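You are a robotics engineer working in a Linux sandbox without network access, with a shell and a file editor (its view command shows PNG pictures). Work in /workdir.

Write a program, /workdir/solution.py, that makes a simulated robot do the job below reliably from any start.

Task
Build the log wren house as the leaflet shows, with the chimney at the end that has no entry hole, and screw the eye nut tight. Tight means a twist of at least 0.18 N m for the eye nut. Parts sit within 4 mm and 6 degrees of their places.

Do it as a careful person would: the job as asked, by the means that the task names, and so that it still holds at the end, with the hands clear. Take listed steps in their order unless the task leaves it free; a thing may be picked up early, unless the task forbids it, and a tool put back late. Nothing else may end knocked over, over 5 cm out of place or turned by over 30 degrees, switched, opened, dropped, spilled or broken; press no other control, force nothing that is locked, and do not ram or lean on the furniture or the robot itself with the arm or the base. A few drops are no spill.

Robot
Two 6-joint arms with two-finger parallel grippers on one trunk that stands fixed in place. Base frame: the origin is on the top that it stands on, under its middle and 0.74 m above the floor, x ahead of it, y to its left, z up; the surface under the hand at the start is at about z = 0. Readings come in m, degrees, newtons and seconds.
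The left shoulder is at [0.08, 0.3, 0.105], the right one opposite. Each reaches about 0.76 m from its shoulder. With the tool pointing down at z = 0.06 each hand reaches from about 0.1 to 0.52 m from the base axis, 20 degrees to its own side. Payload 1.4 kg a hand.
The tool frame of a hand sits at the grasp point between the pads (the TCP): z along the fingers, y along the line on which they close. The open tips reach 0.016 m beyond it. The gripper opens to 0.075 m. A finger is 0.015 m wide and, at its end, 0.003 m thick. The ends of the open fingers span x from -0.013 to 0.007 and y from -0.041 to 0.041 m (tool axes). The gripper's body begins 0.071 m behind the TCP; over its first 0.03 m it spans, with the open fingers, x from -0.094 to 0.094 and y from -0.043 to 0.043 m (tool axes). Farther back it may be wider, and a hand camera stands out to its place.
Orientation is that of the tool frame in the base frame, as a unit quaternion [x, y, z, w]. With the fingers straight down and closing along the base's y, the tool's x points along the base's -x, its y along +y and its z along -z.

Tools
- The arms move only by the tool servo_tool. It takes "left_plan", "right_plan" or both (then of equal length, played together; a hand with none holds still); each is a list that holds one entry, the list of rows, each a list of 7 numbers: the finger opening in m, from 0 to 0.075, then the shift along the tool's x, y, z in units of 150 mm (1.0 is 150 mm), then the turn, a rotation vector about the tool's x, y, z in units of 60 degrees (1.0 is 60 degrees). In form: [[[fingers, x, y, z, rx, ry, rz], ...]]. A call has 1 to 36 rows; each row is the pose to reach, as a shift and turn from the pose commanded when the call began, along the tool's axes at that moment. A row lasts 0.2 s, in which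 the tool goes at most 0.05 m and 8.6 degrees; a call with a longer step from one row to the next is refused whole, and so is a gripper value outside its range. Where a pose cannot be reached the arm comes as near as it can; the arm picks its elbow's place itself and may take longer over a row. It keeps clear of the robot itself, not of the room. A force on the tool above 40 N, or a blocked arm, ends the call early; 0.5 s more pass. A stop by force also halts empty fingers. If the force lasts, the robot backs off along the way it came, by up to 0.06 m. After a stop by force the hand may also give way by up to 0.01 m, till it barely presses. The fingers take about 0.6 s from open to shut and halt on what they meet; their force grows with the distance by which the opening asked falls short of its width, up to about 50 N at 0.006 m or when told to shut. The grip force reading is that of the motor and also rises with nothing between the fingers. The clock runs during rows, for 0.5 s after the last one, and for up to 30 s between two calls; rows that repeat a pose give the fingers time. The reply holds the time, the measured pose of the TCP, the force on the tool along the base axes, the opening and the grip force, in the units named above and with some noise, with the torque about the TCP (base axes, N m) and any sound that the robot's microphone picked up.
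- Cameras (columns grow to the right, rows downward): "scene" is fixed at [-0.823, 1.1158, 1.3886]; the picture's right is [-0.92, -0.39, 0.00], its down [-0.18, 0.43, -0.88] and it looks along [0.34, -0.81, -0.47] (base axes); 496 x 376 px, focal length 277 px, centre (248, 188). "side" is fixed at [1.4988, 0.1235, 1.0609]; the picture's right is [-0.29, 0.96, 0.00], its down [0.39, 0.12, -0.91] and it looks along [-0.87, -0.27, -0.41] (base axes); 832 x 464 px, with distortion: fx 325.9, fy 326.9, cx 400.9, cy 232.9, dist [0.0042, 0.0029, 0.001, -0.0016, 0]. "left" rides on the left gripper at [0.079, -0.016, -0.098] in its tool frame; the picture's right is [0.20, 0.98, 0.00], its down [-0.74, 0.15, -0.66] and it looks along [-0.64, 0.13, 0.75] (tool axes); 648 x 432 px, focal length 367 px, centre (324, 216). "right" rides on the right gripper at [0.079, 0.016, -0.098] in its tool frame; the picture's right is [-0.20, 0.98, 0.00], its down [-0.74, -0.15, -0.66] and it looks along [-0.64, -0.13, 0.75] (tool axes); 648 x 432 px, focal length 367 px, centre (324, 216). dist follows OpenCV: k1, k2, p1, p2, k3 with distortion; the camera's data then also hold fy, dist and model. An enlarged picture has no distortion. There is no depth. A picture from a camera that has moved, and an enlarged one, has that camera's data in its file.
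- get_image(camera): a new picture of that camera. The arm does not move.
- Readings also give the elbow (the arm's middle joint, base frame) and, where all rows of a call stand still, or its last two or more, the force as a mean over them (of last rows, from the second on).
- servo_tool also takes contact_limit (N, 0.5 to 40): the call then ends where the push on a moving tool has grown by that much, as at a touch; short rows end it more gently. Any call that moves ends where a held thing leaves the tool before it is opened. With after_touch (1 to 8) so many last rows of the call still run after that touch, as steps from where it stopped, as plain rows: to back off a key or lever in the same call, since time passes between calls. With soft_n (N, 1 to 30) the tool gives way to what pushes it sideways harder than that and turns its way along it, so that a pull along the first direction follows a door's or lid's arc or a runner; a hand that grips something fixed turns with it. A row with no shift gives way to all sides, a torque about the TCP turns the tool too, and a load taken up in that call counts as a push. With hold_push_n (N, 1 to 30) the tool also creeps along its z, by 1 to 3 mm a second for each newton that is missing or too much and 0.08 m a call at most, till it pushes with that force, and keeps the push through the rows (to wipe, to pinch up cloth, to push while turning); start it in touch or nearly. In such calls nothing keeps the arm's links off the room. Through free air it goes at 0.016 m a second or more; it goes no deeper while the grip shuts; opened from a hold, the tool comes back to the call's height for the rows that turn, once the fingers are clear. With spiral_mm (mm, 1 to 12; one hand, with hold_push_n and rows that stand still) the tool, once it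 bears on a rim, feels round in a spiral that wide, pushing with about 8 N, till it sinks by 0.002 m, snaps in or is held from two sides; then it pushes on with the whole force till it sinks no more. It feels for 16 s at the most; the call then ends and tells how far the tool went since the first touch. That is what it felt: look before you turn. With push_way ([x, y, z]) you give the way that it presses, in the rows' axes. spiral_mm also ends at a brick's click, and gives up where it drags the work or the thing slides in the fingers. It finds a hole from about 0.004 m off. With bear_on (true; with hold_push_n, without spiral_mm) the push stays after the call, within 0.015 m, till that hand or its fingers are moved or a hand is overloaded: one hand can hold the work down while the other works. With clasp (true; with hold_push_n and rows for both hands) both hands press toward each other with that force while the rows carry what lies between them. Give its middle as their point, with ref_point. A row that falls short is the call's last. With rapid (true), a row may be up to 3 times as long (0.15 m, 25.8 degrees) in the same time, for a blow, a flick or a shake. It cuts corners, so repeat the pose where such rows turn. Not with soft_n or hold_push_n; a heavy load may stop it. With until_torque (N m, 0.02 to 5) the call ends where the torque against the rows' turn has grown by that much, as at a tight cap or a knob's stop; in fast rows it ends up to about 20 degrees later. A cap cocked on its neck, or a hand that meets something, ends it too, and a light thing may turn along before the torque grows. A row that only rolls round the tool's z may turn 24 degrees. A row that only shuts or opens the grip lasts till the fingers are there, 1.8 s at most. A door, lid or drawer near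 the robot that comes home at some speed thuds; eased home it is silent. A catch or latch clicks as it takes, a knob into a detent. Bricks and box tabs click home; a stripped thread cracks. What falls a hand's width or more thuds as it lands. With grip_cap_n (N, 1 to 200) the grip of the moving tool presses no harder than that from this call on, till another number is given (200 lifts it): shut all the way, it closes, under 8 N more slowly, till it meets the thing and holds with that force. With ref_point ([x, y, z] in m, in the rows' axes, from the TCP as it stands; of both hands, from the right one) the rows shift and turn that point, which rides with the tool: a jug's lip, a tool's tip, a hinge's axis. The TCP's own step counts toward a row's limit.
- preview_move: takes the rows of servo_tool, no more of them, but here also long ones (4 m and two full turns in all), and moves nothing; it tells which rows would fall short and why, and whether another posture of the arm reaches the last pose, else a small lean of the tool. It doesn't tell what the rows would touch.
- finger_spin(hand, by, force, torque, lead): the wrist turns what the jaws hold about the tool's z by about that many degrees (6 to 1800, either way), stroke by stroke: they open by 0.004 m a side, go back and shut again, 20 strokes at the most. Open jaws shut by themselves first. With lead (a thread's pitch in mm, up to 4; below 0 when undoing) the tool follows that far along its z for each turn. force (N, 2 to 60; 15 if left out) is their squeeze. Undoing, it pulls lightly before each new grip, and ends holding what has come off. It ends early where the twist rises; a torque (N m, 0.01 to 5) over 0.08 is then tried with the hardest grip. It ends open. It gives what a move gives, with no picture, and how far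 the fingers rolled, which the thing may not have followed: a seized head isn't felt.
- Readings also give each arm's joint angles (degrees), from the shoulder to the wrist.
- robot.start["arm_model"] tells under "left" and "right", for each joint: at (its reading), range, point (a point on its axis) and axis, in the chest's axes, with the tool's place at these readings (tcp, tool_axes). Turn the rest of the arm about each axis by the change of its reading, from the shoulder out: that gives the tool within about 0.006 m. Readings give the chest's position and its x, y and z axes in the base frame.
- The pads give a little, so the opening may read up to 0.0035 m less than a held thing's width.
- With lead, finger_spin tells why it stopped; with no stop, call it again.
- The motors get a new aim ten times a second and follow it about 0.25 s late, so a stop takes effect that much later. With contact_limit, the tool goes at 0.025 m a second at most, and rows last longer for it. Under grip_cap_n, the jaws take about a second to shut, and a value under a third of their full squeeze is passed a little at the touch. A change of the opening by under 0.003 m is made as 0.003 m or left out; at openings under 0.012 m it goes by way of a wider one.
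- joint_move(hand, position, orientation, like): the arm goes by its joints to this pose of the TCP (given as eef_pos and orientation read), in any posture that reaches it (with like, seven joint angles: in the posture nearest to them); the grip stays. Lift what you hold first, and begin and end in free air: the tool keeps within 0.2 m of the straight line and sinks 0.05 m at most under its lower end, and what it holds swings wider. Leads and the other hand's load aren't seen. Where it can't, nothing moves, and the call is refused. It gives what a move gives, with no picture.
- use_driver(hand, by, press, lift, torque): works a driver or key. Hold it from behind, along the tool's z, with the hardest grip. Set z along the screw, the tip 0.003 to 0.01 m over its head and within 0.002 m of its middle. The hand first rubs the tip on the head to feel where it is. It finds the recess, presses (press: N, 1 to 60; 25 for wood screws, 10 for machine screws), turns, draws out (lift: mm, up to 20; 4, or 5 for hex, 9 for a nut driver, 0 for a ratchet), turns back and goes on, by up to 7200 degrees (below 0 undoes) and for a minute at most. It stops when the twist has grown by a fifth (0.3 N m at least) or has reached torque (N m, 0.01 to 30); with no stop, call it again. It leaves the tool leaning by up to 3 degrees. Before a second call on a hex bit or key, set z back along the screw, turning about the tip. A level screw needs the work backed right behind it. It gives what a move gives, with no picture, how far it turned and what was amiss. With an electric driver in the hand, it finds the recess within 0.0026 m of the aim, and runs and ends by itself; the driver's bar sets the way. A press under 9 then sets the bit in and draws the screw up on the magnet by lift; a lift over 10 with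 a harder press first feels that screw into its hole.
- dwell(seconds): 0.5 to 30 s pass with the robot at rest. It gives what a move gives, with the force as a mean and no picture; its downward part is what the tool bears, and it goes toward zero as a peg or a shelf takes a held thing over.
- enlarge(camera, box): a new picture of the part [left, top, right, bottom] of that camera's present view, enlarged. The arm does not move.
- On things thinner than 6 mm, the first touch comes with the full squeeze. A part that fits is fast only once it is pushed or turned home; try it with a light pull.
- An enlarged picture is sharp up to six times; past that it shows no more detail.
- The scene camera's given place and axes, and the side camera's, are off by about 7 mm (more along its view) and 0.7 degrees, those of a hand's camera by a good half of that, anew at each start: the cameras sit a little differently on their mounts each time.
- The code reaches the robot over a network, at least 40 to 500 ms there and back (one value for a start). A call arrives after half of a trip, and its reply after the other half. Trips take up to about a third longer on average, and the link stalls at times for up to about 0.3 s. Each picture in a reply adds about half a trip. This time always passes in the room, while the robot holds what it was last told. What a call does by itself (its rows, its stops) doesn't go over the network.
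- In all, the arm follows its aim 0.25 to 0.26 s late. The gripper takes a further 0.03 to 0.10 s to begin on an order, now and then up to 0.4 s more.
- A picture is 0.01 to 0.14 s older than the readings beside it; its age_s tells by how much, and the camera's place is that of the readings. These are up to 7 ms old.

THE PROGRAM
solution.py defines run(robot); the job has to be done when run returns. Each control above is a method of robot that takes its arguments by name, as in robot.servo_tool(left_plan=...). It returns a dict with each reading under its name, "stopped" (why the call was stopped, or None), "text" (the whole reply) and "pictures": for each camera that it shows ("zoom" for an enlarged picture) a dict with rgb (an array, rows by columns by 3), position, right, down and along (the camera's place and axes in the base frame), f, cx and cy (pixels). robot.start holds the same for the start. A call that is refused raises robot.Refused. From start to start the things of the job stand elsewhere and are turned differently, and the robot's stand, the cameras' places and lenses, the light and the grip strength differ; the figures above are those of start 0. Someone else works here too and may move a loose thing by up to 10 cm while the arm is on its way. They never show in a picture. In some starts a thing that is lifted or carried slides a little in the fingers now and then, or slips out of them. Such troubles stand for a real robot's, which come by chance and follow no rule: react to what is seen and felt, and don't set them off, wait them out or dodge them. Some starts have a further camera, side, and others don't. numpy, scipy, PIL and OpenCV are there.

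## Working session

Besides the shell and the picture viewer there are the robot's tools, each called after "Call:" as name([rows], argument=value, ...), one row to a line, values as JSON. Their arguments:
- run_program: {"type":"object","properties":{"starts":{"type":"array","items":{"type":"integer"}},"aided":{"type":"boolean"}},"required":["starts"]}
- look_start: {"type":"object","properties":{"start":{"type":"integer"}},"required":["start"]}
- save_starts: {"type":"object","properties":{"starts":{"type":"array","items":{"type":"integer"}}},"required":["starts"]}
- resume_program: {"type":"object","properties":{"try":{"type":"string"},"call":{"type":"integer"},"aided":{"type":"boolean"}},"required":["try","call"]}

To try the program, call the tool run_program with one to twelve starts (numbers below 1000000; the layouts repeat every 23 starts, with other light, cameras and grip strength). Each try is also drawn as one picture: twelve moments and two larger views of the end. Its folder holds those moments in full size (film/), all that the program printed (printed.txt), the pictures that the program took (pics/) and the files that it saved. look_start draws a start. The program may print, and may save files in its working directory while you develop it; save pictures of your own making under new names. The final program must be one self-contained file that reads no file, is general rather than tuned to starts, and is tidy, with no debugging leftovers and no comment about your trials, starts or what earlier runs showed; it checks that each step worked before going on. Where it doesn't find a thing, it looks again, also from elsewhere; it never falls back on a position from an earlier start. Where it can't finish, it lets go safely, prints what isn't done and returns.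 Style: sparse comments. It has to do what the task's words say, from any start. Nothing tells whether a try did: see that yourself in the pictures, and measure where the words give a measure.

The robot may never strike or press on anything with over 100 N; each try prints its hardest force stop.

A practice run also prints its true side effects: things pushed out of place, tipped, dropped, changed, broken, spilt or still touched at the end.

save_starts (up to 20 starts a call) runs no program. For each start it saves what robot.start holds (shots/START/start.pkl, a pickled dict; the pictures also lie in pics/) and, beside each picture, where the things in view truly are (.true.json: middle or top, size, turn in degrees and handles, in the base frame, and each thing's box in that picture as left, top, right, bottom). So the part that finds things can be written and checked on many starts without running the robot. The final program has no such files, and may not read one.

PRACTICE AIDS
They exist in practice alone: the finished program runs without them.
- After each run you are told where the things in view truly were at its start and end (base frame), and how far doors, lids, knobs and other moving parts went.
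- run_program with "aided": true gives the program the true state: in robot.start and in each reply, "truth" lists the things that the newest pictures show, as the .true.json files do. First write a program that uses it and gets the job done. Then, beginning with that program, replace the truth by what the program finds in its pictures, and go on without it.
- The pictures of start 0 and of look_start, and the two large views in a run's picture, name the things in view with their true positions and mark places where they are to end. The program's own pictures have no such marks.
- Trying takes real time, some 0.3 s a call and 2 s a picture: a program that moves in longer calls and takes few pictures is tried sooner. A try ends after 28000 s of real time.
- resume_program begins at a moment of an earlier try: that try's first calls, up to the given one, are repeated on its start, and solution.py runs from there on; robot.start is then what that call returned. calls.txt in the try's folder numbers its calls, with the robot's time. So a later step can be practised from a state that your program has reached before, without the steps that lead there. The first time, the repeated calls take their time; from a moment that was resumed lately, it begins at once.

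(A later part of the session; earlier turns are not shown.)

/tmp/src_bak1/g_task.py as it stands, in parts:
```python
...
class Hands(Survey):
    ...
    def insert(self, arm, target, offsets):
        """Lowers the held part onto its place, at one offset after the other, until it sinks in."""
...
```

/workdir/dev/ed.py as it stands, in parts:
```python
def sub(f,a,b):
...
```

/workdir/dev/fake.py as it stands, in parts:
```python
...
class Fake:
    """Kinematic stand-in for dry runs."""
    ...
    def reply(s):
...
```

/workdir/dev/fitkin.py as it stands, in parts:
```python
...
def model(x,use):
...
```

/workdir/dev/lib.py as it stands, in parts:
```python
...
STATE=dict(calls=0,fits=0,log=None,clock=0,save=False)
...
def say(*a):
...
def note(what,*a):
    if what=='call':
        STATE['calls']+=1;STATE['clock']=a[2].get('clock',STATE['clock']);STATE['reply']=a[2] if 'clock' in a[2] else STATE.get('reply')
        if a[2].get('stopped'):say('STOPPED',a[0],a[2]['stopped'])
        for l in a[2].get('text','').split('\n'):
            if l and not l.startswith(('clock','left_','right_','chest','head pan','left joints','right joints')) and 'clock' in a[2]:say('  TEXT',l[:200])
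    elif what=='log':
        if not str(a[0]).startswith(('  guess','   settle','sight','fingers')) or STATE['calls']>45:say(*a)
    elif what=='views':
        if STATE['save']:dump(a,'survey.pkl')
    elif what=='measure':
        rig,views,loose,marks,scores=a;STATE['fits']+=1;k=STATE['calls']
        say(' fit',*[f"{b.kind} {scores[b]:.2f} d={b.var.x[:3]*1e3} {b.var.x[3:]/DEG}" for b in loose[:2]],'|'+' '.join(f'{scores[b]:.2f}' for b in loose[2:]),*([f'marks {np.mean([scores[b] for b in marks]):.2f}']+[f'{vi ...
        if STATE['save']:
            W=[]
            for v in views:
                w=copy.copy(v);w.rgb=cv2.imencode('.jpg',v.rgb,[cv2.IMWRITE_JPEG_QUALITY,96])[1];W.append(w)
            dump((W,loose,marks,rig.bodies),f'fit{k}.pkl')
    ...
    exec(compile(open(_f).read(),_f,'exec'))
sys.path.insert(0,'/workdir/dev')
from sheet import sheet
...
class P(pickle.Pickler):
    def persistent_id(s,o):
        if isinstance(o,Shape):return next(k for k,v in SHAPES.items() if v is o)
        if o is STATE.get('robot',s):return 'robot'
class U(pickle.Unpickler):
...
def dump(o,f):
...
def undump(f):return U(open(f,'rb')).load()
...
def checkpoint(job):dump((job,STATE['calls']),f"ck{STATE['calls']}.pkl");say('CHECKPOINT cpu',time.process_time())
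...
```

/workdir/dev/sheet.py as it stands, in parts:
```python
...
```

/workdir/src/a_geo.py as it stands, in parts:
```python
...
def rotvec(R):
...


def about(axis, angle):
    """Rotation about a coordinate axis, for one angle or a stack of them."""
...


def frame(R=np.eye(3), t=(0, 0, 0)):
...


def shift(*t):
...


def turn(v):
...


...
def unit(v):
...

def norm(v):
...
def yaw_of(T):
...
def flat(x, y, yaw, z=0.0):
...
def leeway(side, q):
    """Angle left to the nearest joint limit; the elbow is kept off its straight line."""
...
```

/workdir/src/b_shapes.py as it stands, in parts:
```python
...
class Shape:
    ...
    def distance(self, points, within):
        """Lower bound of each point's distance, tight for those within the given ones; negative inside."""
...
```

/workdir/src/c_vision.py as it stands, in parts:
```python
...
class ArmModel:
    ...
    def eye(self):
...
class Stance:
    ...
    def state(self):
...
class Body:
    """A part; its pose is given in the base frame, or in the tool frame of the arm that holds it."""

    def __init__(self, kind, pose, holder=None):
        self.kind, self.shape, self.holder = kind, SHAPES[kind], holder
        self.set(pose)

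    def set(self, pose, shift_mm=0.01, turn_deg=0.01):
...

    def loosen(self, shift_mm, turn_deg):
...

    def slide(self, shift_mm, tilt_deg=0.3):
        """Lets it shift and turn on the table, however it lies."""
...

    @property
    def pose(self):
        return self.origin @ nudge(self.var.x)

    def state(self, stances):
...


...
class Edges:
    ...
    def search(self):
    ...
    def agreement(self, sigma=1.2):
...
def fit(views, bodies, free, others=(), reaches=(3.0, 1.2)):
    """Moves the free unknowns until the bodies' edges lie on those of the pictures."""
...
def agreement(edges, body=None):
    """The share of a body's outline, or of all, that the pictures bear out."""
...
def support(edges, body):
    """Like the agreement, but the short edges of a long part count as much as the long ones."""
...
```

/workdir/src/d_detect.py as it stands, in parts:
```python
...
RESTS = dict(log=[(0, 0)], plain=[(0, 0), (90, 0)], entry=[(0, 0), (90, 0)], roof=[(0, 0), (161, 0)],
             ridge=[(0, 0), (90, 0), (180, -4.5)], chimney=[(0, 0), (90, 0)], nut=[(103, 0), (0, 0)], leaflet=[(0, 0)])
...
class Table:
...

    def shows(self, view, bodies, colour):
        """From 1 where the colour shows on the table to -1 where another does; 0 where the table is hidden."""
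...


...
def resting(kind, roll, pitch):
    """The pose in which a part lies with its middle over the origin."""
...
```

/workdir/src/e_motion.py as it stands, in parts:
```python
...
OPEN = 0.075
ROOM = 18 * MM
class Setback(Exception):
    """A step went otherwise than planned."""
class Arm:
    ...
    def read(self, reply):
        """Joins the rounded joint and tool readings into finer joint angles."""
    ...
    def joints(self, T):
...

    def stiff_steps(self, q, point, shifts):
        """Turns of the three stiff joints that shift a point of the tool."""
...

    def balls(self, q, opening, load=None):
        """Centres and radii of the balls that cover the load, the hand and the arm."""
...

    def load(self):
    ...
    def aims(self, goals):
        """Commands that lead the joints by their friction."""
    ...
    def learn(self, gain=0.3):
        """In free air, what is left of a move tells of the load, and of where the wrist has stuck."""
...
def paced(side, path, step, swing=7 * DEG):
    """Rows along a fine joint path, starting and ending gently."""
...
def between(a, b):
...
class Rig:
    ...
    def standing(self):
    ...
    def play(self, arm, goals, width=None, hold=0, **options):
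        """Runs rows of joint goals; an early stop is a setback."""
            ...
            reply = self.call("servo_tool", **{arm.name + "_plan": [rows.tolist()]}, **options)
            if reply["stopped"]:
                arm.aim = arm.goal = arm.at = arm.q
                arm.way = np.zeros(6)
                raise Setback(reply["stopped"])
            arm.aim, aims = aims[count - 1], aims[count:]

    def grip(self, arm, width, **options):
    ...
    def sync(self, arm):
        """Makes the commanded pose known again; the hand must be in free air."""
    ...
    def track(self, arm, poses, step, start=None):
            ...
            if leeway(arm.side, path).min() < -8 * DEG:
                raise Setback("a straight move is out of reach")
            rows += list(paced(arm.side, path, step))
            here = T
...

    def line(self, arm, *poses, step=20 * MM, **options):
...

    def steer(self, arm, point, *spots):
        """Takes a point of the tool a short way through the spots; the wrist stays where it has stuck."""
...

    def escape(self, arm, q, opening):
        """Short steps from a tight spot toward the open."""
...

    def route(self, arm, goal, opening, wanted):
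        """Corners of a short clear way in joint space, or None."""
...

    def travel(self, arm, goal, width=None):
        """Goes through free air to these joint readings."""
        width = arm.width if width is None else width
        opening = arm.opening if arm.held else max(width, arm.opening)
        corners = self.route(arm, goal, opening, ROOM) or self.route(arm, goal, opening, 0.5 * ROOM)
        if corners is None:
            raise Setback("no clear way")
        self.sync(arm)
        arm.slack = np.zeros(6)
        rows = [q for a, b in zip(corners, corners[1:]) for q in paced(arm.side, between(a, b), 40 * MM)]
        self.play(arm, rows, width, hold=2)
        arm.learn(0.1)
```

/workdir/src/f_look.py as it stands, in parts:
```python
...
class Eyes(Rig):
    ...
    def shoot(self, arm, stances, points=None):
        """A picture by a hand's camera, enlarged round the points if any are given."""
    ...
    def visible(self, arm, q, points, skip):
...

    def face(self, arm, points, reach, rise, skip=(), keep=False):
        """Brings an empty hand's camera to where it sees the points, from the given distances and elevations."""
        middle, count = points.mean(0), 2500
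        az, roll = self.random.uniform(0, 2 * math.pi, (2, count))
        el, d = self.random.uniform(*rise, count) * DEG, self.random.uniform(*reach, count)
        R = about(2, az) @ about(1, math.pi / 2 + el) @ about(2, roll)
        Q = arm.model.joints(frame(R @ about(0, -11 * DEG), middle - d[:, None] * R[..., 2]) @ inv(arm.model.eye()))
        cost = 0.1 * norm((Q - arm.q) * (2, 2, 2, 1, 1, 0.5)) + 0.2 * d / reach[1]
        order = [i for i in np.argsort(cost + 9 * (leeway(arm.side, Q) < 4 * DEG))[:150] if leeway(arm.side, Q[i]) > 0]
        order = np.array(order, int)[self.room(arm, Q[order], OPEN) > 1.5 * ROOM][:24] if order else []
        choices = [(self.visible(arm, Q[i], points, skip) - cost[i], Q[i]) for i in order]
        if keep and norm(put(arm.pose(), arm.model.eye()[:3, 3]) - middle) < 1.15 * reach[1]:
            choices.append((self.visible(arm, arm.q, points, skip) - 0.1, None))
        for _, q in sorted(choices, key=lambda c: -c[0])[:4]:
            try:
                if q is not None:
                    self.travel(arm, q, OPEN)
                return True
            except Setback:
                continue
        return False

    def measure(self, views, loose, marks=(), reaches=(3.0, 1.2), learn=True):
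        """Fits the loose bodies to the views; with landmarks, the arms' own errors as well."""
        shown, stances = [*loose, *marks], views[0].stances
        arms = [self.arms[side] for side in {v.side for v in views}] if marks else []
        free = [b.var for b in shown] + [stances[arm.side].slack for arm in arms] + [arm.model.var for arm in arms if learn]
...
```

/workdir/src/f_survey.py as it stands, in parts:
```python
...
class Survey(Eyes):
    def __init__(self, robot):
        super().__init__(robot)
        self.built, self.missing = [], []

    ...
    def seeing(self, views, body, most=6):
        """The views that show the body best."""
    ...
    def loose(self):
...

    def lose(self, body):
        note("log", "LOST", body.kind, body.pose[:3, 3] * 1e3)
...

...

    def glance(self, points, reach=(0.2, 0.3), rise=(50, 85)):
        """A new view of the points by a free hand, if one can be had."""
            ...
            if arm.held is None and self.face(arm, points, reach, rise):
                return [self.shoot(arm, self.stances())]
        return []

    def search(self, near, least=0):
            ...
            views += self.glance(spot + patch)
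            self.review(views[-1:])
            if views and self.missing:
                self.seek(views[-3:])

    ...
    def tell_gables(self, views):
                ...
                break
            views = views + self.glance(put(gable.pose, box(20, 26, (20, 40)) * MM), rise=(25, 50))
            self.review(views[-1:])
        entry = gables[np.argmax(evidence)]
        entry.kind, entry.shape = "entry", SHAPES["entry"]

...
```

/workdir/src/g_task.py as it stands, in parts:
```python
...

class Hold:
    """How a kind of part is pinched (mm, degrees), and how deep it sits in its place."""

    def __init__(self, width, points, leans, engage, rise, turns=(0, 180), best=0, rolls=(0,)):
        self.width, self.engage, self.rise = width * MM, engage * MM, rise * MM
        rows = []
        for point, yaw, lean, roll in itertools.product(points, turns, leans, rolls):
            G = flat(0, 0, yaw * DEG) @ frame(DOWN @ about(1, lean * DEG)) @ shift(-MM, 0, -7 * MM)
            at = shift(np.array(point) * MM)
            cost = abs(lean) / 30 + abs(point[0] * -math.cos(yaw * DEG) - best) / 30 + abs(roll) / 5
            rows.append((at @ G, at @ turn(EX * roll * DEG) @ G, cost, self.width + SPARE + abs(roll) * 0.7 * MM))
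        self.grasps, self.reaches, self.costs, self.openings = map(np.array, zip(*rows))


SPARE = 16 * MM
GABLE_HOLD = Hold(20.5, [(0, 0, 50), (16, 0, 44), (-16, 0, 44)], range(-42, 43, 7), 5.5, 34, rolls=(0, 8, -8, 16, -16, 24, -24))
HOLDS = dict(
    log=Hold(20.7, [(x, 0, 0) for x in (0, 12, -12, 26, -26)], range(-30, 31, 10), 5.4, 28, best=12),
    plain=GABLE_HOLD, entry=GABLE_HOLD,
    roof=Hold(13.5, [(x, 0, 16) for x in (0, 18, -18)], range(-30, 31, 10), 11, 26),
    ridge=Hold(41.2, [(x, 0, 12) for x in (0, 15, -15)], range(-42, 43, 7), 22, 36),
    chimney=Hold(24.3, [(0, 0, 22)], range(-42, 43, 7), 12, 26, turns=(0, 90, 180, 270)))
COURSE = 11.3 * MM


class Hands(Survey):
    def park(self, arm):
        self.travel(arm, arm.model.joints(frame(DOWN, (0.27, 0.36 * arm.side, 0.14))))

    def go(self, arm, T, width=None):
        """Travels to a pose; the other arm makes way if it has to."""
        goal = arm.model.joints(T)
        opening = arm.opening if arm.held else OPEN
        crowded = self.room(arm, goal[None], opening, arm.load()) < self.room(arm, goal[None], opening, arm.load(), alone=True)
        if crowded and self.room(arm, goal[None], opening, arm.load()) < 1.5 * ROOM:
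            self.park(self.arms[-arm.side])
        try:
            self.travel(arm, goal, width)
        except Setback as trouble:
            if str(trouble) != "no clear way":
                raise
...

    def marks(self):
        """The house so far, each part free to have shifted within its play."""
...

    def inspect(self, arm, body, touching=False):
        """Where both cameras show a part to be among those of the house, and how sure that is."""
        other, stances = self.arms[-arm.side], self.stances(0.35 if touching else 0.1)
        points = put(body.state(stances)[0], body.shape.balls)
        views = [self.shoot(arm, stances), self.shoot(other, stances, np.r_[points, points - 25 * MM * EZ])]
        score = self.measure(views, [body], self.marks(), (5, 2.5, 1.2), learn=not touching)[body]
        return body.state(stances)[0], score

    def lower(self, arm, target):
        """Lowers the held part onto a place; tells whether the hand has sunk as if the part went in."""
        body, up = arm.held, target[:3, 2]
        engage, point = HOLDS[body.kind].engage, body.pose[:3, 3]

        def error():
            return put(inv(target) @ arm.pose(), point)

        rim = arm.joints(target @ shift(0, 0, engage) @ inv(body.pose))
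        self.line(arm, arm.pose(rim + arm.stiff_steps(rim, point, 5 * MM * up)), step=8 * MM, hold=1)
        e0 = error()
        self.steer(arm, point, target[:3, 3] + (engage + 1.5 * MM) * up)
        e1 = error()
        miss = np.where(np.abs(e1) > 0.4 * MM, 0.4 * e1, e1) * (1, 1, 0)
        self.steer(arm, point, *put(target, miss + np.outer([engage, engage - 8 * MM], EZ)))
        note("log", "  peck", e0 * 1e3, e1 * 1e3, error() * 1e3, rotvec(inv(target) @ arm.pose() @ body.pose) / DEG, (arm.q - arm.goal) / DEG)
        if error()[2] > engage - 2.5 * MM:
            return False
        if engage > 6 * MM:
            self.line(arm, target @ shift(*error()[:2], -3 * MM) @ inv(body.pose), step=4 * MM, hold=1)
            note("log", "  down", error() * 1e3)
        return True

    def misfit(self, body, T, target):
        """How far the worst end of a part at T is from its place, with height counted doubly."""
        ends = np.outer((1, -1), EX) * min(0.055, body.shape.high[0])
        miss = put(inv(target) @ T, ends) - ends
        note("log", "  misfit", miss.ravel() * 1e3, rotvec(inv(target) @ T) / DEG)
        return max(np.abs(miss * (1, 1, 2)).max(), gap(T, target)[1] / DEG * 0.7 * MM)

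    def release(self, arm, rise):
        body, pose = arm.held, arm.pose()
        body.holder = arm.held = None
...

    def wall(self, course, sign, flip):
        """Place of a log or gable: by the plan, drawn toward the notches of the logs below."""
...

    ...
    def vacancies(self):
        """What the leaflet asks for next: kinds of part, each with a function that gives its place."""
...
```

```bash
cd /workdir; cat > /tmp/e2.py <<'EOF'
import sys;sys.path.insert(0,'/workdir/dev')
from ed import *
between('e_motion.py','    def stiff_steps(','    def balls(','')
between('e_motion.py','    def steer(','    def escape(','''    def withdraw(self, arm, distance):
        """Backs a hand off, upward if it can."""
        for way in (EZ, unit(EZ - arm.pose()[:3, 2]), -arm.pose()[:3, 2]):
            T = shift(distance * way) @ arm.pose()
            if leeway(arm.side, arm.joints(T)) > 0:
                return self.line(arm, T, step=10 * MM, hold=1)

''')
between('e_motion.py','    def travel(',None,'''    def travel(self, arm, goal, width=None):
        """Goes through free air to these joint readings, and there opens the fingers if they have room."""
        corners = self.route(arm, goal, arm.opening, ROOM) or self.route(arm, goal, arm.opening, 0.5 * ROOM)
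        if corners is None:
            raise Setback("no clear way")
        self.sync(arm)
        arm.slack = np.zeros(6)
        self.play(arm, [q for a, b in zip(corners, corners[1:]) for q in paced(arm.side, between(a, b), 40 * MM)], hold=2)
        arm.learn(0.1)
        if width not in (None, arm.width) and self.room(arm, arm.q[None], width)[0] > 5 * MM:
            self.grip(arm, width)
''')
sub('e_motion.py','''            if reply["stopped"]:
                arm.aim = arm.goal = arm.at = arm.q
                arm.way = np.zeros(6)
                raise Setback(reply["stopped"])''','''            short = "out of reach" in reply["text"] and np.abs(arm.q - aims[count - 1]).max() > 2 * DEG
            if reply["stopped"] or short:
                arm.aim = arm.goal = arm.at = arm.q
                arm.way = np.zeros(6)
                raise Setback(reply["stopped"] or "the arm fell short")''')
sub('e_motion.py','''            raise Setback("a straight move is out of reach")
            rows += list(paced(arm.side, path, step))''','''            raise Setback("a straight move is out of reach")
            rows += list(paced(arm.side, path, step))''')
between('f_look.py','    def face(','    def measure(','''    def face(self, arm, points, reach, rise, skip=(), keep=False):
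        """Brings an empty hand's camera to where it sees the points, from the given distances and elevations."""
        middle, count = points.mean(0), 4000
        az, roll = self.random.uniform(0, 2 * math.pi, (2, count))
        el, d = self.random.uniform(*rise, count) * DEG, self.random.uniform(*reach, count)
        R = about(2, az) @ about(1, math.pi / 2 + el) @ about(2, roll)
        Q = arm.model.joints(frame(R @ about(0, -11 * DEG), middle - d[:, None] * R[..., 2]) @ inv(arm.model.eye()))
        cost = 0.05 * norm((Q - arm.q) * (2, 2, 2, 1, 1, 0.5)) + 0.2 * d / reach[1]
        order = np.flatnonzero(leeway(arm.side, Q) > 4 * DEG)
        order = order[np.argsort(cost[order])[:200]]
        order = order[self.room(arm, Q[order], OPEN) > 1.5 * ROOM][:30] if len(order) else order
        choices = [(self.visible(arm, Q[i], points, skip), cost[i], Q[i]) for i in order]
        if keep and norm(put(arm.pose(), arm.model.eye()[:3, 3]) - middle) < 1.15 * reach[1]:
            choices.append((self.visible(arm, arm.q, points, skip), 0.12, None))
        for share, _, q in sorted(choices, key=lambda c: c[1] - c[0])[:4]:
            try:
                if share > 0.25:
                    if q is not None:
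                        self.travel(arm, q, OPEN)
                    return True
            except Setback as trouble:
                if str(trouble) != "no clear way":
                    raise
        return False

''')
between('f_survey.py','    def lose(','    def glance(','''    def lose(self, body, near=None):
        note("log", "LOST", body.kind, body.pose[:3, 3] * 1e3)
        self.bodies.remove(body)
        self.missing.append(body.kind)
        self.lead = body.pose[:3, 3] if near is None else near

    def review(self, arm):
        """Takes a picture and refits the loose parts in it; those that have gone count as missing."""
        view = self.shoot(arm, self.stances(0.5))
        shown, slack = [b for b in self.loose() if self.seeing([view], b)], view.stances[arm.side].slack
        known = shown + [self.base, self.cleats]
        rest = [b for b in self.bodies if b not in known]
        fit([view], known, [slack], rest, (9, 4))
        for body in shown:
            body.slide(3, 2 if body.kind == "nut" else 0.3)
        edges = fit([view], known, [slack] + [b.var for b in shown], rest, (5, 2.5, 1.2))
        note("measure", self, [view], shown, [], {b: support(edges, b) for b in shown})
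        arm.slack = slack.x
        for body in shown:
            if agreement(edges, body) < 0.3 and sum(e.count for e in edges if e.body is body) > 50:
                self.lose(body)
        return view, {b: support(edges, b) for b in shown}

''')
sub('f_survey.py','return [self.shoot(arm, self.stances())]\n        return []','return [self.review(arm)[0]]\n        return []')
sub('f_survey.py','''            self.review(views[-1:])
            if views and''','''            if views and''')
sub('f_survey.py','''rise=(25, 50))
            self.review(views[-1:])
''','''rise=(25, 50))
''')
sub('f_survey.py','self.built, self.missing = [], []','self.built, self.missing, self.lead = [], [], None')
between('g_task.py','class Hold:','    def marks(','''class Hold:
    """How a kind of part is pinched (mm, degrees), and how deep it sits in its place."""

    def __init__(self, width, points, leans, engage, rise, turns=(0, 180), best=0, rolls=(0,), depth=7):
        self.width, self.engage, self.rise = width * MM, engage * MM, rise * MM
        rows = []
        for point, yaw, lean, roll in itertools.product(points, turns, leans, rolls):
            G = flat(0, 0, yaw * DEG) @ frame(DOWN @ about(1, lean * DEG)) @ shift(-MM, 0, (depth - 14) * MM)
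            at = shift(np.array(point) * MM)
            cost = abs(lean) / 30 + abs(point[0] * -math.cos(yaw * DEG) - best) / 30 + abs(roll) / 5
            rows.append((at @ G, at @ turn(EX * roll * DEG) @ G, cost, self.width + SPARE + abs(roll) * 0.7 * MM))
        self.grasps, self.reaches, self.costs, self.openings = map(np.array, zip(*rows))


SPARE, LIFT, COURSE = 16 * MM, 45 * MM, 11.3 * MM
GABLE_HOLD = Hold(20.5, [(0, 0, 50), (16, 0, 44), (-16, 0, 44)], range(-42, 43, 7), 5.5, 34, rolls=(0, 8, -8, 16, -16, 24, -24))
HOLDS = dict(
    log=Hold(20.7, [(x, 0, 0) for x in (0, 12, -12, 26, -26)], range(-30, 31, 10), 5.4, 28, best=12),
    plain=GABLE_HOLD, entry=GABLE_HOLD,
    roof=Hold(13.5, [(x, 0, 16) for x in (0, 18, -18)], range(-30, 31, 10), 11, 26),
    ridge=Hold(41.2, [(x, 0, 12) for x in (0, 15, -15)], range(-42, 43, 7), 22, 42),
    chimney=Hold(24.3, [(0, 0, 22)], range(-42, 43, 7), 12, 28, turns=(0, 90, 180, 270)),
    nut=Hold(21, [(0, 0, 4.5)], [s * a for s in (1, -1) for a in range(58, 111, 6)], 3, 25, turns=(90, 270), depth=5))


class Hands(Survey):
    def park(self, arm):
        self.travel(arm, arm.model.joints(frame(DOWN, (0.27, 0.36 * arm.side, 0.14))))

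    def go(self, arm, T, width=None):
        """Travels to a pose; the other arm makes way if it has to."""
        goal = arm.model.joints(T)
        room, alone = (self.room(arm, goal[None], OPEN, arm.load(), alone=alone)[0] for alone in (False, True))
        if room < min(alone, 2 * ROOM):
            self.park(self.arms[-arm.side])
        try:
            self.travel(arm, goal, width)
        except Setback as trouble:
            if str(trouble) != "no clear way":
                raise
            self.park(self.arms[-arm.side])
            self.travel(arm, goal, width)

    def rate(self, arm, body, tools, rise, opening, care=1):
        """Cost of having the tool at these poses and risen from them; infinite where the arm or the room forbids."""
        Q = arm.model.joints(tools), arm.model.joints(shift(rise) @ tools)
        free = np.minimum(leeway(arm.side, Q[0]), leeway(arm.side, Q[1]))
        cost, i = np.full(len(free), np.inf), np.flatnonzero(free > 1.5 * DEG)
        if len(i):
            room = np.minimum(*[self.room(arm, q[i], opening, skip=[body], alone=True) for q in Q])
            strain = 1.5 * np.exp(-free[i] / (5 * DEG)) + 0.15 * np.abs(Q[0][i, 5]) + 2 * np.maximum(0, 55 * DEG - Q[0][i, 2])
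            cost[i] = np.where(room > 0.5 * MM, care * strain + 3 * np.exp(-room / (2.5 * MM)), np.inf)
        return cost

    def taking(self, arm, body, pose, further):
        """Cost of each grasp for taking a part up from a pose, added to its further cost."""
        hold = HOLDS[body.kind]
        cost = further + hold.costs
        for opening in np.unique(hold.openings):
            i = (hold.openings == opening) & np.isfinite(cost)
            cost[i] += self.rate(arm, body, pose @ hold.reaches[i], LIFT * EZ, opening)
        return cost

    def setting(self, arm, body, pose, rise, care=1):
        """Cost of each grasp for setting a part down at a pose."""
        hold = HOLDS[body.kind]
        grasps, each = np.unique(hold.grasps, axis=0, return_inverse=True)
        return self.rate(arm, body, pose @ grasps, rise, hold.width + SPARE, care)[each.ravel()]

    def spots(self, body, count):
        """Poses in which a part can lie on a free patch of the table."""
        x, y, yaw = self.random.uniform((0.12, -0.34, -math.pi), (0.52, 0.34, math.pi), (40 * count, 3)).T
        poses = flat(x, y, yaw) @ resting(body.kind, *RESTS[body.kind][0])
        points = put(poses, body.shape.balls[::2])
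        room = self.table.sides(points[..., 1]).min(1)
        for other in self.standing() + self.fixtures:
            if other is not body:
                room = np.minimum(room, other.shape.distance(put(inv(other.pose), points), 0.04).min(1))
        return poses[np.argsort(-np.minimum(room, 0.035), kind="stable")[:count]] if (room > 0.012).sum() > count else poses[room > 0.012]

    def plan(self, parts, aims):
        """The best part, arm and grasp, and where to take it: to its place, or to a spot that is handier."""
        hold, ends, plans = HOLDS[parts[0].kind], {}, [(np.inf,)]
        for arm in self.arms.values():
            costs = np.array([self.setting(arm, parts[0], aim(), hold.rise * aim()[:3, 2], 2) for aim in aims])
            ends[arm] = costs.min(0)
            for body in parts:
                cost = self.taking(arm, body, body.pose, ends[arm] + self.random.random(len(hold.costs)) * self.doubt)
                plans.append((cost.min(), body, arm, cost.argmin(), aims[costs[:, cost.argmin()].argmin()]))
        for body in parts if min(p[0] for p in plans) > 7 else ():
            starts = {arm: self.taking(arm, body, body.pose, 0) for arm in ends}
            for spot in self.spots(body, 60) if np.isfinite(list(starts.values())).any() else ():
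                later = min(self.taking(arm, body, spot, end).min() for arm, end in ends.items())
                for arm, start in starts.items() if later < np.inf else ():
                    cost = 0.5 * (start + self.setting(arm, body, spot, LIFT * EZ)) + later + 2
                    plans.append((cost.min(), body, arm, cost.argmin(), spot))
        best = min(plans, key=lambda p: p[0])
        note("log", "cost", best[0])
        if best[0] == np.inf:
            raise Setback(f"no grasp takes the {parts[0].kind} to its place")
        return best[1:]

    def pick(self, arm, body, k):
        hold, up = HOLDS[body.kind], shift(LIFT * EZ)
        G = hold.reaches[k]
        self.go(arm, up @ body.pose @ G, OPEN)
        before = body.pose
        if self.review(arm)[1].get(body, 0) < 0.45 or gap(before, body.pose)[0] > 9 * MM:
            if body in self.bodies:
                self.lose(body)
            raise Setback("it is not where it was")
        self.grip(arm, hold.openings[k])
        self.line(arm, shift(0, 0, 8 * MM) @ body.pose @ G, step=15 * MM, hold=1)
        arm.learn()
        self.line(arm, body.pose @ G, step=4 * MM, hold=1)
        pose = inv(arm.pose()) @ body.pose @ G @ inv(hold.grasps[k])
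        self.grip(arm, 0.0, hold=1)
        note("log", "grip", body.kind, arm.opening * 1e3, (pose - inv(hold.grasps[k]))[:3, 3] * 1e3)
        if abs(arm.opening + MM - hold.width) > 4 * MM:
            self.grip(arm, hold.openings[k])
            self.lose(body)
            raise Setback("the grip missed")
        body.holder, arm.held = arm.side, body
        body.set(pose)
        self.line(arm, up @ arm.pose(arm.goal), step=15 * MM, hold=1)
        arm.learn(0.1)
        body.pinch(arm, 3, 4)
        self.measure([self.shoot(arm, self.stances())], [body], reaches=(6, 2.5, 1.2))

    def release(self, arm, rise):
        body, pose = arm.held, arm.pose()
        body.holder = arm.held = None
        body.set(pose @ body.pose)
        self.line(arm, pose, width=HOLDS[body.kind].width + SPARE, hold=3)
        self.line(arm, shift(rise) @ pose, step=12 * MM, hold=2)
        arm.learn(0.1)

    def set_down(self, arm, spot):
        body = arm.held
        self.go(arm, shift(LIFT * EZ) @ spot @ inv(body.pose))
        self.review(arm)
        self.line(arm, *[shift(0, 0, z * MM) @ spot @ inv(body.pose) for z in (8, -3)], step=8 * MM, hold=1)
        self.release(arm, LIFT * EZ)
        body.set(spot)
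        self.review(arm)

''')
between('g_task.py','    def inspect(','    def wall(','''    def inspect(self, arm, body, touching=False):
        """Where both cameras show a part to be among those of the house, and how sure that is."""
        other, stances = self.arms[-arm.side], self.stances(0.35 if touching else 0.1)
        points = put(body.state(stances)[0], body.shape.balls)
        views = [self.shoot(arm, stances), self.shoot(other, stances, np.r_[points, points - 25 * MM * EZ])]
        score = self.measure(views, [body], self.marks(), (4, 2.2, 1.2), learn=not touching)[body]
        return body.state(stances)[0], score

    def watch(self, arm, body, keep=True):
        """Has the other hand's camera look at a part from the side."""
        points = put(body.state(self.stances())[0], body.shape.balls)
        near = 0.16 + 0.7 * body.shape.radius
        return any(self.face(self.arms[-arm.side], points, (near, near + more), rise, [body], keep)
                   for more, rise in ((0.1, (12, 40)), (0.2, (0, 60))))

    def lower(self, arm, target):
        """Rehearses the way down until it ends right over the place, then presses on; tells if the hand sank."""
        body = arm.held
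        engage = HOLDS[body.kind].engage

        def tool(height):
            return target @ shift(*-self.drift, height) @ inv(body.pose)

        def error():
            return (inv(target) @ arm.pose() @ body.pose)[:3, 3]

        for attempt in range(8):
            self.line(arm, tool(engage + 12 * MM), tool(engage + 2 * MM), step=5 * MM, hold=1)
            miss = error()[:2]
            note("log", "  rehearse", error() * 1e3, rotvec(inv(target) @ arm.pose() @ body.pose) / DEG, (arm.q - arm.goal) / DEG, self.drift * 1e3)
            if np.abs(miss).max() < (0.5 + 0.07 * attempt) * MM:
                break
            self.drift = self.drift + miss * max(0.75 - 0.15 * attempt, 0.4)
        self.line(arm, tool(engage - 10 * MM), step=4 * MM, hold=1)
        note("log", "  peck", error() * 1e3, rotvec(inv(target) @ arm.pose() @ body.pose) / DEG, (arm.q - arm.goal) / DEG)
        if error()[2] > engage - (2.5 if engage < 6 * MM else 5) * MM:
            return False
        if engage > 6 * MM:
            self.line(arm, tool(-5 * MM), step=4 * MM, hold=1)
            note("log", "  down", error() * 1e3)
        return True

    def misfit(self, body, T, target):
        """How far the worst end of a part at T is from its place, with height counted half as much again."""
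        ends = np.outer((1, -1), EX) * min(0.055, body.shape.high[0])
        miss = put(inv(target) @ T, ends) - ends
        note("log", "  misfit", miss.ravel() * 1e3, rotvec(inv(target) @ T) / DEG)
        return max(np.abs(miss * (1, 1, 1.5)).max(), gap(T, target)[1] / DEG * 0.7 * MM)

    def place(self, arm, aim):
        body, target = arm.held, aim()
        rise = HOLDS[body.kind].rise * target[:3, 2]
        self.go(arm, shift(rise) @ target @ inv(body.pose))
        self.drift = np.zeros(2)
        for attempt in range(12):
            if attempt % 4 == 0:
                self.watch(arm, body, keep=not attempt)
            body.pinch(arm, 2.5, 3)
            self.inspect(arm, body)
            offset = min(max(attempt - 2, 0) * 0.3, 1.5) * MM * about(2, 2.4 * attempt)[0]
            if self.lower(arm, aim() @ shift(offset)):
                body.pinch(arm, 2, 3)
                if self.misfit(body, self.inspect(arm, body, touching=True)[0], aim()) < 3.8 * MM:
                    break
            hover = shift(0.8 * rise) @ aim() @ inv(body.pose)
            self.line(arm, shift(0.8 * rise) @ arm.pose(), hover, step=8 * MM, hold=2)
            arm.learn(0.1)
        else:
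            raise Setback("it would not go in")
        self.release(arm, rise)
        for look in range(3):
            body.set(aim(), 1.5, 1.5)
            T, score = self.inspect(arm, body)
            note("log", "PLACED", body.kind, attempt, score, body.pose[:3, 3] * 1e3)
            if self.misfit(body, T, aim()) < 3.3 * MM and score > 0.4:
                return self.built.append(body)
            self.watch(arm, body, keep=False)
        raise Setback("it does not sit")

''')
sub('c_vision.py','''    @property
    def pose(self):''','''    def pinch(self, arm, shift_mm, turn_deg):
        """Lets it slide and turn between the pads of a hand."""
        self.loosen([shift_mm, 0.8, shift_mm], [0.6, turn_deg, 1.0])
        R = block_diag(self.origin[:3, :3], self.origin[:3, :3])
        self.var.info = R.T @ self.var.info @ R

    @property
    def pose(self):''')
s=open('/workdir/src/c_vision.py').read()
s=s.replace('def pinch(self, arm, ','def pinch(self, ')
open('/workdir/src/c_vision.py','w').write(s)
s=open('/workdir/src/g_task.py').read()
s=s.replace('pinch(arm, ','pinch(')
s=s.replace('''class Hands(Survey):
''','''class Hands(Survey):
    doubt = 0.0

''')
s+='''
    def advance(self):
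        """Takes one more part to its place, or a step nearer to it."""
        if self.missing:
            self.search(self.lead, 1)
        wanted = self.vacancies()
        kind = next((kind for kind, _ in wanted if any(b.kind == kind for b in self.loose())), None)
        if kind is None:
            raise Setback(f"no {wanted[0][0]} is to be found")
        body, arm, k, goal = self.plan([b for b in self.loose() if b.kind == kind], [aim for w, aim in wanted if w == kind])
        note("plan", self, body, arm, k, goal)
        self.pick(arm, body, k)
        if callable(goal):
            self.place(arm, goal)
        else:
            self.set_down(arm, goal)
'''
open('/workdir/src/g_task.py','w').write(s)
sub('d_detect.py','    def shows(self','''    def sides(self, y):
        """Distance to the nearer side."""
        return np.minimum(y - self.low[1], self.high[1] - y)

    def shows(self''')
sub('/workdir/dev/lib.py',"    elif what=='views':","""    elif what=='plan':
        job,b,arm,k,aim=a;G=HOLDS[b.kind].reaches[k];T=aim() if callable(aim) else aim;job.robot.shut=HOLDS[b.kind].width-.002
        say('PLAN' if callable(aim) else 'DETOUR',len(job.built),b.kind,b.pose[:3,3],arm.name,G[:3,3]*1e3,'lean',math.acos(-G[2,2])/DEG,'roll',math.asin(G[2,1])/DEG,T[:3,3]*1e3,arm.model.joints(T@HOLDS[b.kind].grasps[k])/DEG)
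    elif what=='views':""")
sub('/workdir/dev/lib.py',"'left joints','right joints')","'left joints','right joints','stops so far','stopped in row')")
EOF
python /tmp/e2.py; cat > dev/mech.py <<'EOF'
from lib import *
def build(job,n):
    fails=0
    while len(job.built)<n:
        try:job.advance()
        except Setback as e:
            say('SETBACK',e);fails+=1
            if fails>4 or any(a.held for a in job.arms.values()) or 'not where' not in str(e):raise
            continue
        if STATE['save']:checkpoint(job)
def dry(s):
    from fake import Fake
    job=Hands(Fake());j,V=undump(f'/tmp/boot{s}.pkl')
    for k in job.arms:job.arms[k].model=j.arms[k].model
    job.bodies,job.base,job.cleats,job.table=j.bodies,j.base,j.cleats,j.table
    job.fixtures+=[Body("easel", b.pose) for b in job.bodies if b.kind == "leaflet"];job.tell_gables(V)
    job.measure=lambda v,l,*a,**k:{b:1 for b in l};job.review=lambda v:(None,{b:1 for b in job.bodies});job.misfit=lambda *a:0
    return job
if __name__=='__main__':
    for s in sys.argv[1:]:
        job=dry(s);build(job,18);say('cpu',time.process_time());dump(job,f'/tmp/dry{s}.pkl')
EOF
sed -i "s/if o is STATE.get('robot',s):return 'robot'/if o is STATE.get('robot',s) or type(o).__name__=='Fake':return 'robot'\n        if getattr(o,'__name__','')=='<lambda>':return 'robot'/" dev/lib.py
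(python dev/mech.py 13 2>&1 | grep -v -E "peck|down|grip|PLACED|rehearse" | tail -42|cut -c1-170) > /tmp/a13.txt & (python dev/mech.py 2 2>&1 | grep -v -E "peck|down|grip|PLACED|rehearse" | tail -18|cut -c1-170) > /tmp/a2.txt; wait; cat /tmp/a13.txt /tmp/a2.txt
```

```text
[0 0s] holes [-20.01  17.12]
[0 0s] cost 2.51
[0 0s] PLAN 0 log [ 0.21 -0.11  0.01] right [-11.   0.   7.] lean 0.00 roll 0.00 [281.06  24.81  27.9 ] [ 57.94  34.03  80.2   64.64   3.3  -33.01]
[23 33s] cost 3.26
[23 33s] PLAN 1 log [0.28 0.21 0.01] left [11.  0.  7.] lean 0.00 roll 0.00 [391.06  24.65  27.9 ] [-43.11  44.88  62.64  74.29   1.71  47.71]
[50 77s] cost 2.13
[50 77s] PLAN 2 log [0.18 0.17 0.01] left [11.  0.  7.] lean 0.00 roll 0.00 [336.14  79.73  39.2 ] [-35.66  26.89  89.31  65.73   1.53 -34.84]
[74 115s] cost 2.15
[74 115s] PLAN 3 log [ 0.38 -0.2   0.01] right [-11.   0.   7.] lean 0.00 roll 0.00 [335.98 -30.27  39.2 ] [40.58 31.15 82.44 65.47  3.24 39.64]
[100 155s] cost 2.26
[100 155s] PLAN 4 log [ 0.11 -0.11  0.01] right [11.  0.  7.] lean 0.00 roll 0.00 [281.06  24.81  50.5 ] [ 57.9   33.23  76.27  69.36   3.3  -33.04]
[126 196s] cost 3.18
[126 196s] PLAN 5 log [ 0.33 -0.16  0.01] right [-12.23   0.     7.07] lean 10.00 roll 0.00 [391.06  24.65  50.5 ] [ 44.1   42.52  60.1   69.05  10.28 -46.34]
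[150 228s] cost 2.42
[150 228s] PLAN 6 log [0.38 0.22 0.01] left [11.  0.  7.] lean 0.00 roll 0.00 [336.14  79.73  61.8 ] [-35.63  26.01  85.39  70.53   1.53 -34.82]
[176 270s] cost 2.45
[176 270s] PLAN 7 log [ 0.44 -0.18  0.01] right [11.  0.  7.] lean 0.00 roll 0.00 [335.98 -30.27  61.8 ] [40.56 30.44 78.34 70.27  3.24 39.61]
[202 311s] cost 2.66
[202 311s] PLAN 8 log [0.43 0.25 0.01] left [11.  0.  7.] lean 0.00 roll 0.00 [281.06  24.81  73.1 ] [-54.24  25.38  83.53  72.89   1.72  36.58]
[228 353s] cost 3.83
[228 353s] PLAN 9 log [0.34 0.21 0.01] left [-12.23   0.     7.07] lean 10.00 roll 0.00 [391.06  24.65  73.1 ] [-40.09  36.61  65.24  73.4   -6.06  50.25]
[250 382s] cost 3.18
[250 382s] PLAN 10 log [ 0.49 -0.21  0.01] right [-11.   0.   7.] lean 0.00 roll 0.00 [335.98 -30.27  84.4 ] [40.53 30.18 73.59 75.28  3.24 39.59]
[276 424s] cost 3.66
[276 424s] PLAN 11 log [0.52 0.2  0.01] left [-11.   0.   7.] lean 0.00 roll 0.00 [336.14  79.73  84.4 ] [-35.61  25.55  80.91  75.47   1.53 -34.79]
[302 470s] cost 2.61
[302 470s] PLAN 12 plain [ 0.55  0.01 -0.  ] right [19.94 -0.   49.87] lean 42.00 roll 0.00 [391.06  24.65  84.4 ] [ 33.68  19.87  83.55  48.2   36.71 -48.8 ]
[329 514s] cost 2.56
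[329 514s] PLAN 13 entry [ 0.63  0.35 -0.  ] left [19.94 -0.   49.87] lean 42.00 roll 0.00 [281.06  24.81  84.4 ] [-38.56  -3.98 111.47  44.86 -30.34  43.59]
[356 561s] cost 0.39
[356 561s] PLAN 14 roof [ 0.25 -0.34 -0.  ] right [-1.  0. 23.] lean 0.00 roll 0.00 [335.99 -23.73 118.65] [26.84 13.71 93.8  53.34 33.79 30.97]
[381 597s] cost 0.41
[381 597s] PLAN 15 roof [ 0.24  0.37 -0.  ] left [-1.  0. 23.] lean 0.00 roll 0.00 [336.13  73.19 118.65] [-20.54  13.16  94.56  60.48 -31.3  -23.81]
[406 633s] cost 8.31
[406 633s] DETOUR 16 ridge [ 0.56 -0.27 -0.  ] right [11.56  0.   18.18] lean 21.00 roll 0.00 [ 312.24 -274.36    0.  ] [-16.21   1.87 134.69  44.12  23.48  84.39]
[419 659s] cost 3.42
[419 659s] PLAN 16 ridge [ 0.31 -0.27  0.  ] right [-3.94  0.   17.87] lean 42.00 roll 0.00 [336.06  24.73 146.85] [ 58.68  15.76  81.41  56.93 -32.09  50.18]
[449 711s] cost 1.88
[449 711s] PLAN 17 chimney [0.2  0.02 0.  ] left [-0.   -3.94 27.87] lean 42.00 roll 0.00 [394.06  24.64 165.95] [-47.43  16.02  75.9   57.98  31.12 -38.4 ]
[477 761s] cpu 29.75
[359 571s] PLAN 14 roof [ 0.37  0.33 -0.  ] left [-1.  0. 23.] lean 0.00 roll 0.00 [335.78  24.14 118.65] [-28.89  12.26  95.39  50.78 -30.57 -32.49]
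[384 608s] cost 0.43
[384 608s] PLAN 15 roof [ 0.39 -0.39 -0.  ] right [-1.  0. 23.] lean 0.00 roll 0.00 [335.77 -72.78 118.65] [20.76 12.08 95.79 58.7  31.42 24.09]
[409 645s] cost inf
[409 645s] SETBACK no grasp takes the ridge to its place
Traceback (most recent call last):
  File "/workdir/dev/mech.py", line 21, in <module>
    job=dry(s);build(job,18);say('cpu',time.process_time());dump(job,f'/tmp/dry{s}.pkl')
               ~~~~~^^^^^^^^
  File "/workdir/dev/mech.py", line 5, in build
    try:job.advance()
        ~~~~~~~~~~~^^
  File "/workdir/src/g_task.py", line 284, in advance
    body, arm, k, goal = self.plan([b for b in self.loose() if b.kind == kind], [aim for w, aim in wanted if w == kind])
                         ~~~~~~~~~^^^^^^^^^^^^^^^^^^^^^^^^^^^^^^^^^^^^^^^^^^^^^^^^^^^^^^^^^^^^^^^^^^^^^^^^^^^^^^^^^^^^^^
  File "/workdir/src/g_task.py", line 104, in plan
    raise Setback(f"no grasp takes the {parts[0].kind} to its place")
lib.Setback: no grasp takes the ridge to its place
```

```bash
cd /workdir; cat > /tmp/t.py <<'EOF'
import sys;sys.path.insert(0,'/workdir/dev')
from mech import *
import lib
for s in (0,2,4,7,10,13):
    job=dry(s)
    b=next(b for b in job.bodies if b.kind=='ridge');lf=next(b for b in job.bodies if b.kind=='leaflet');n=next(b for b in job.bodies if b.kind=='nut');c=next(b for b in job.bodies if b.kind=='chimney')
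    job.bodies=[x for x in job.bodies if x.kind not in('log','plain','entry','roof')]
    arm=job.arms[-1];h=HOLDS['ridge']
    cost=job.taking(arm,b,b.pose,0);Q=arm.model.joints(b.pose@h.reaches);Q2=arm.model.joints(shift(LIFT*EZ)@b.pose@h.reaches)
    print(s,'ridge',b.pose[:2,3],round(yaw_of(b.pose)/DEG),'leaf',lf.pose[:2,3],np.isfinite(cost).sum(),cost.min().round(1),(np.minimum(leeway(-1,Q),leeway(-1,Q2))>1.5*DEG).sum(),'nut',n.pose[:2,3],round(math.atan2(n.pose[1,2],n.pose[0,2])/DEG),'chim',c.pose[:2,3])
    print('   nut picks',[np.isfinite(job.taking(a,n,n.pose,0)).sum() for a in job.arms.values()],[job.taking(a,n,n.pose,0).min().round(1) for a in job.arms.values()])
    H=Hold(41.2, [(x, 0, 12) for x in (0, 15, -15,30,-30)], range(-42, 43, 7), 22, 42,rolls=(0,8,-8,16,-16,24,-24));lib.HOLDS['ridge']=H
    cost=job.taking(arm,b,b.pose,0);k=cost.argmin();print('   rolled',np.isfinite(cost).sum(),cost.min().round(1),math.asin(H.reaches[k][2,1])/DEG);lib.HOLDS['ridge']=h
EOF
python /tmp/t.py | grep -v holes
```

```text
0 ridge [ 0.62 -0.37] -137 leaf [ 0.64 -0.05] 4 3.5 4 nut [ 0.18 -0.21] 31 chim [ 0.14 -0.04]
   nut picks [np.int64(5), np.int64(6)] [np.float64(3.6), np.float64(3.7)]
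   rolled 7 3.5 0.0
2 ridge [ 0.64 -0.33] 65 leaf [0.64 0.03] 0 inf 0 nut [ 0.19 -0.02] -34 chim [0.13 0.01]
   nut picks [np.int64(4), np.int64(9)] [np.float64(4.0), np.float64(3.5)]
   rolled 0 inf 0.0
4 ridge [ 0.52 -0.39] 7 leaf [ 0.62 -0.07] 19 1.7 19 nut [0.14 0.  ] -43 chim [0.18 0.05]
   nut picks [np.int64(4), np.int64(15)] [np.float64(3.9), np.float64(3.2)]
   rolled 31 1.7 0.0
7 ridge [ 0.61 -0.33] -10 leaf [0.59 0.06] 10 2.7 10 nut [0.21 0.03] -102 chim [ 0.14 -0.06]
   nut picks [np.int64(4), np.int64(9)] [np.float64(4.1), np.float64(2.9)]
   rolled 17 2.7 0.0
10 ridge [ 0.53 -0.38] 9 leaf [ 0.62 -0.06] 17 2.2 17 nut [ 0.17 -0.1 ] -25 chim [0.21 0.02]
   nut picks [np.int64(3), np.int64(14)] [np.float64(4.2), np.float64(3.6)]
   rolled 29 2.2 0.0
13 ridge [ 0.56 -0.27] 89 leaf [0.63 0.01] 2 4.3 2 nut [0.13 0.04] -138 chim [0.2  0.02]
   nut picks [np.int64(5), np.int64(7)] [np.float64(4.3), np.float64(3.2)]
   rolled 6 4.3 0.0
```

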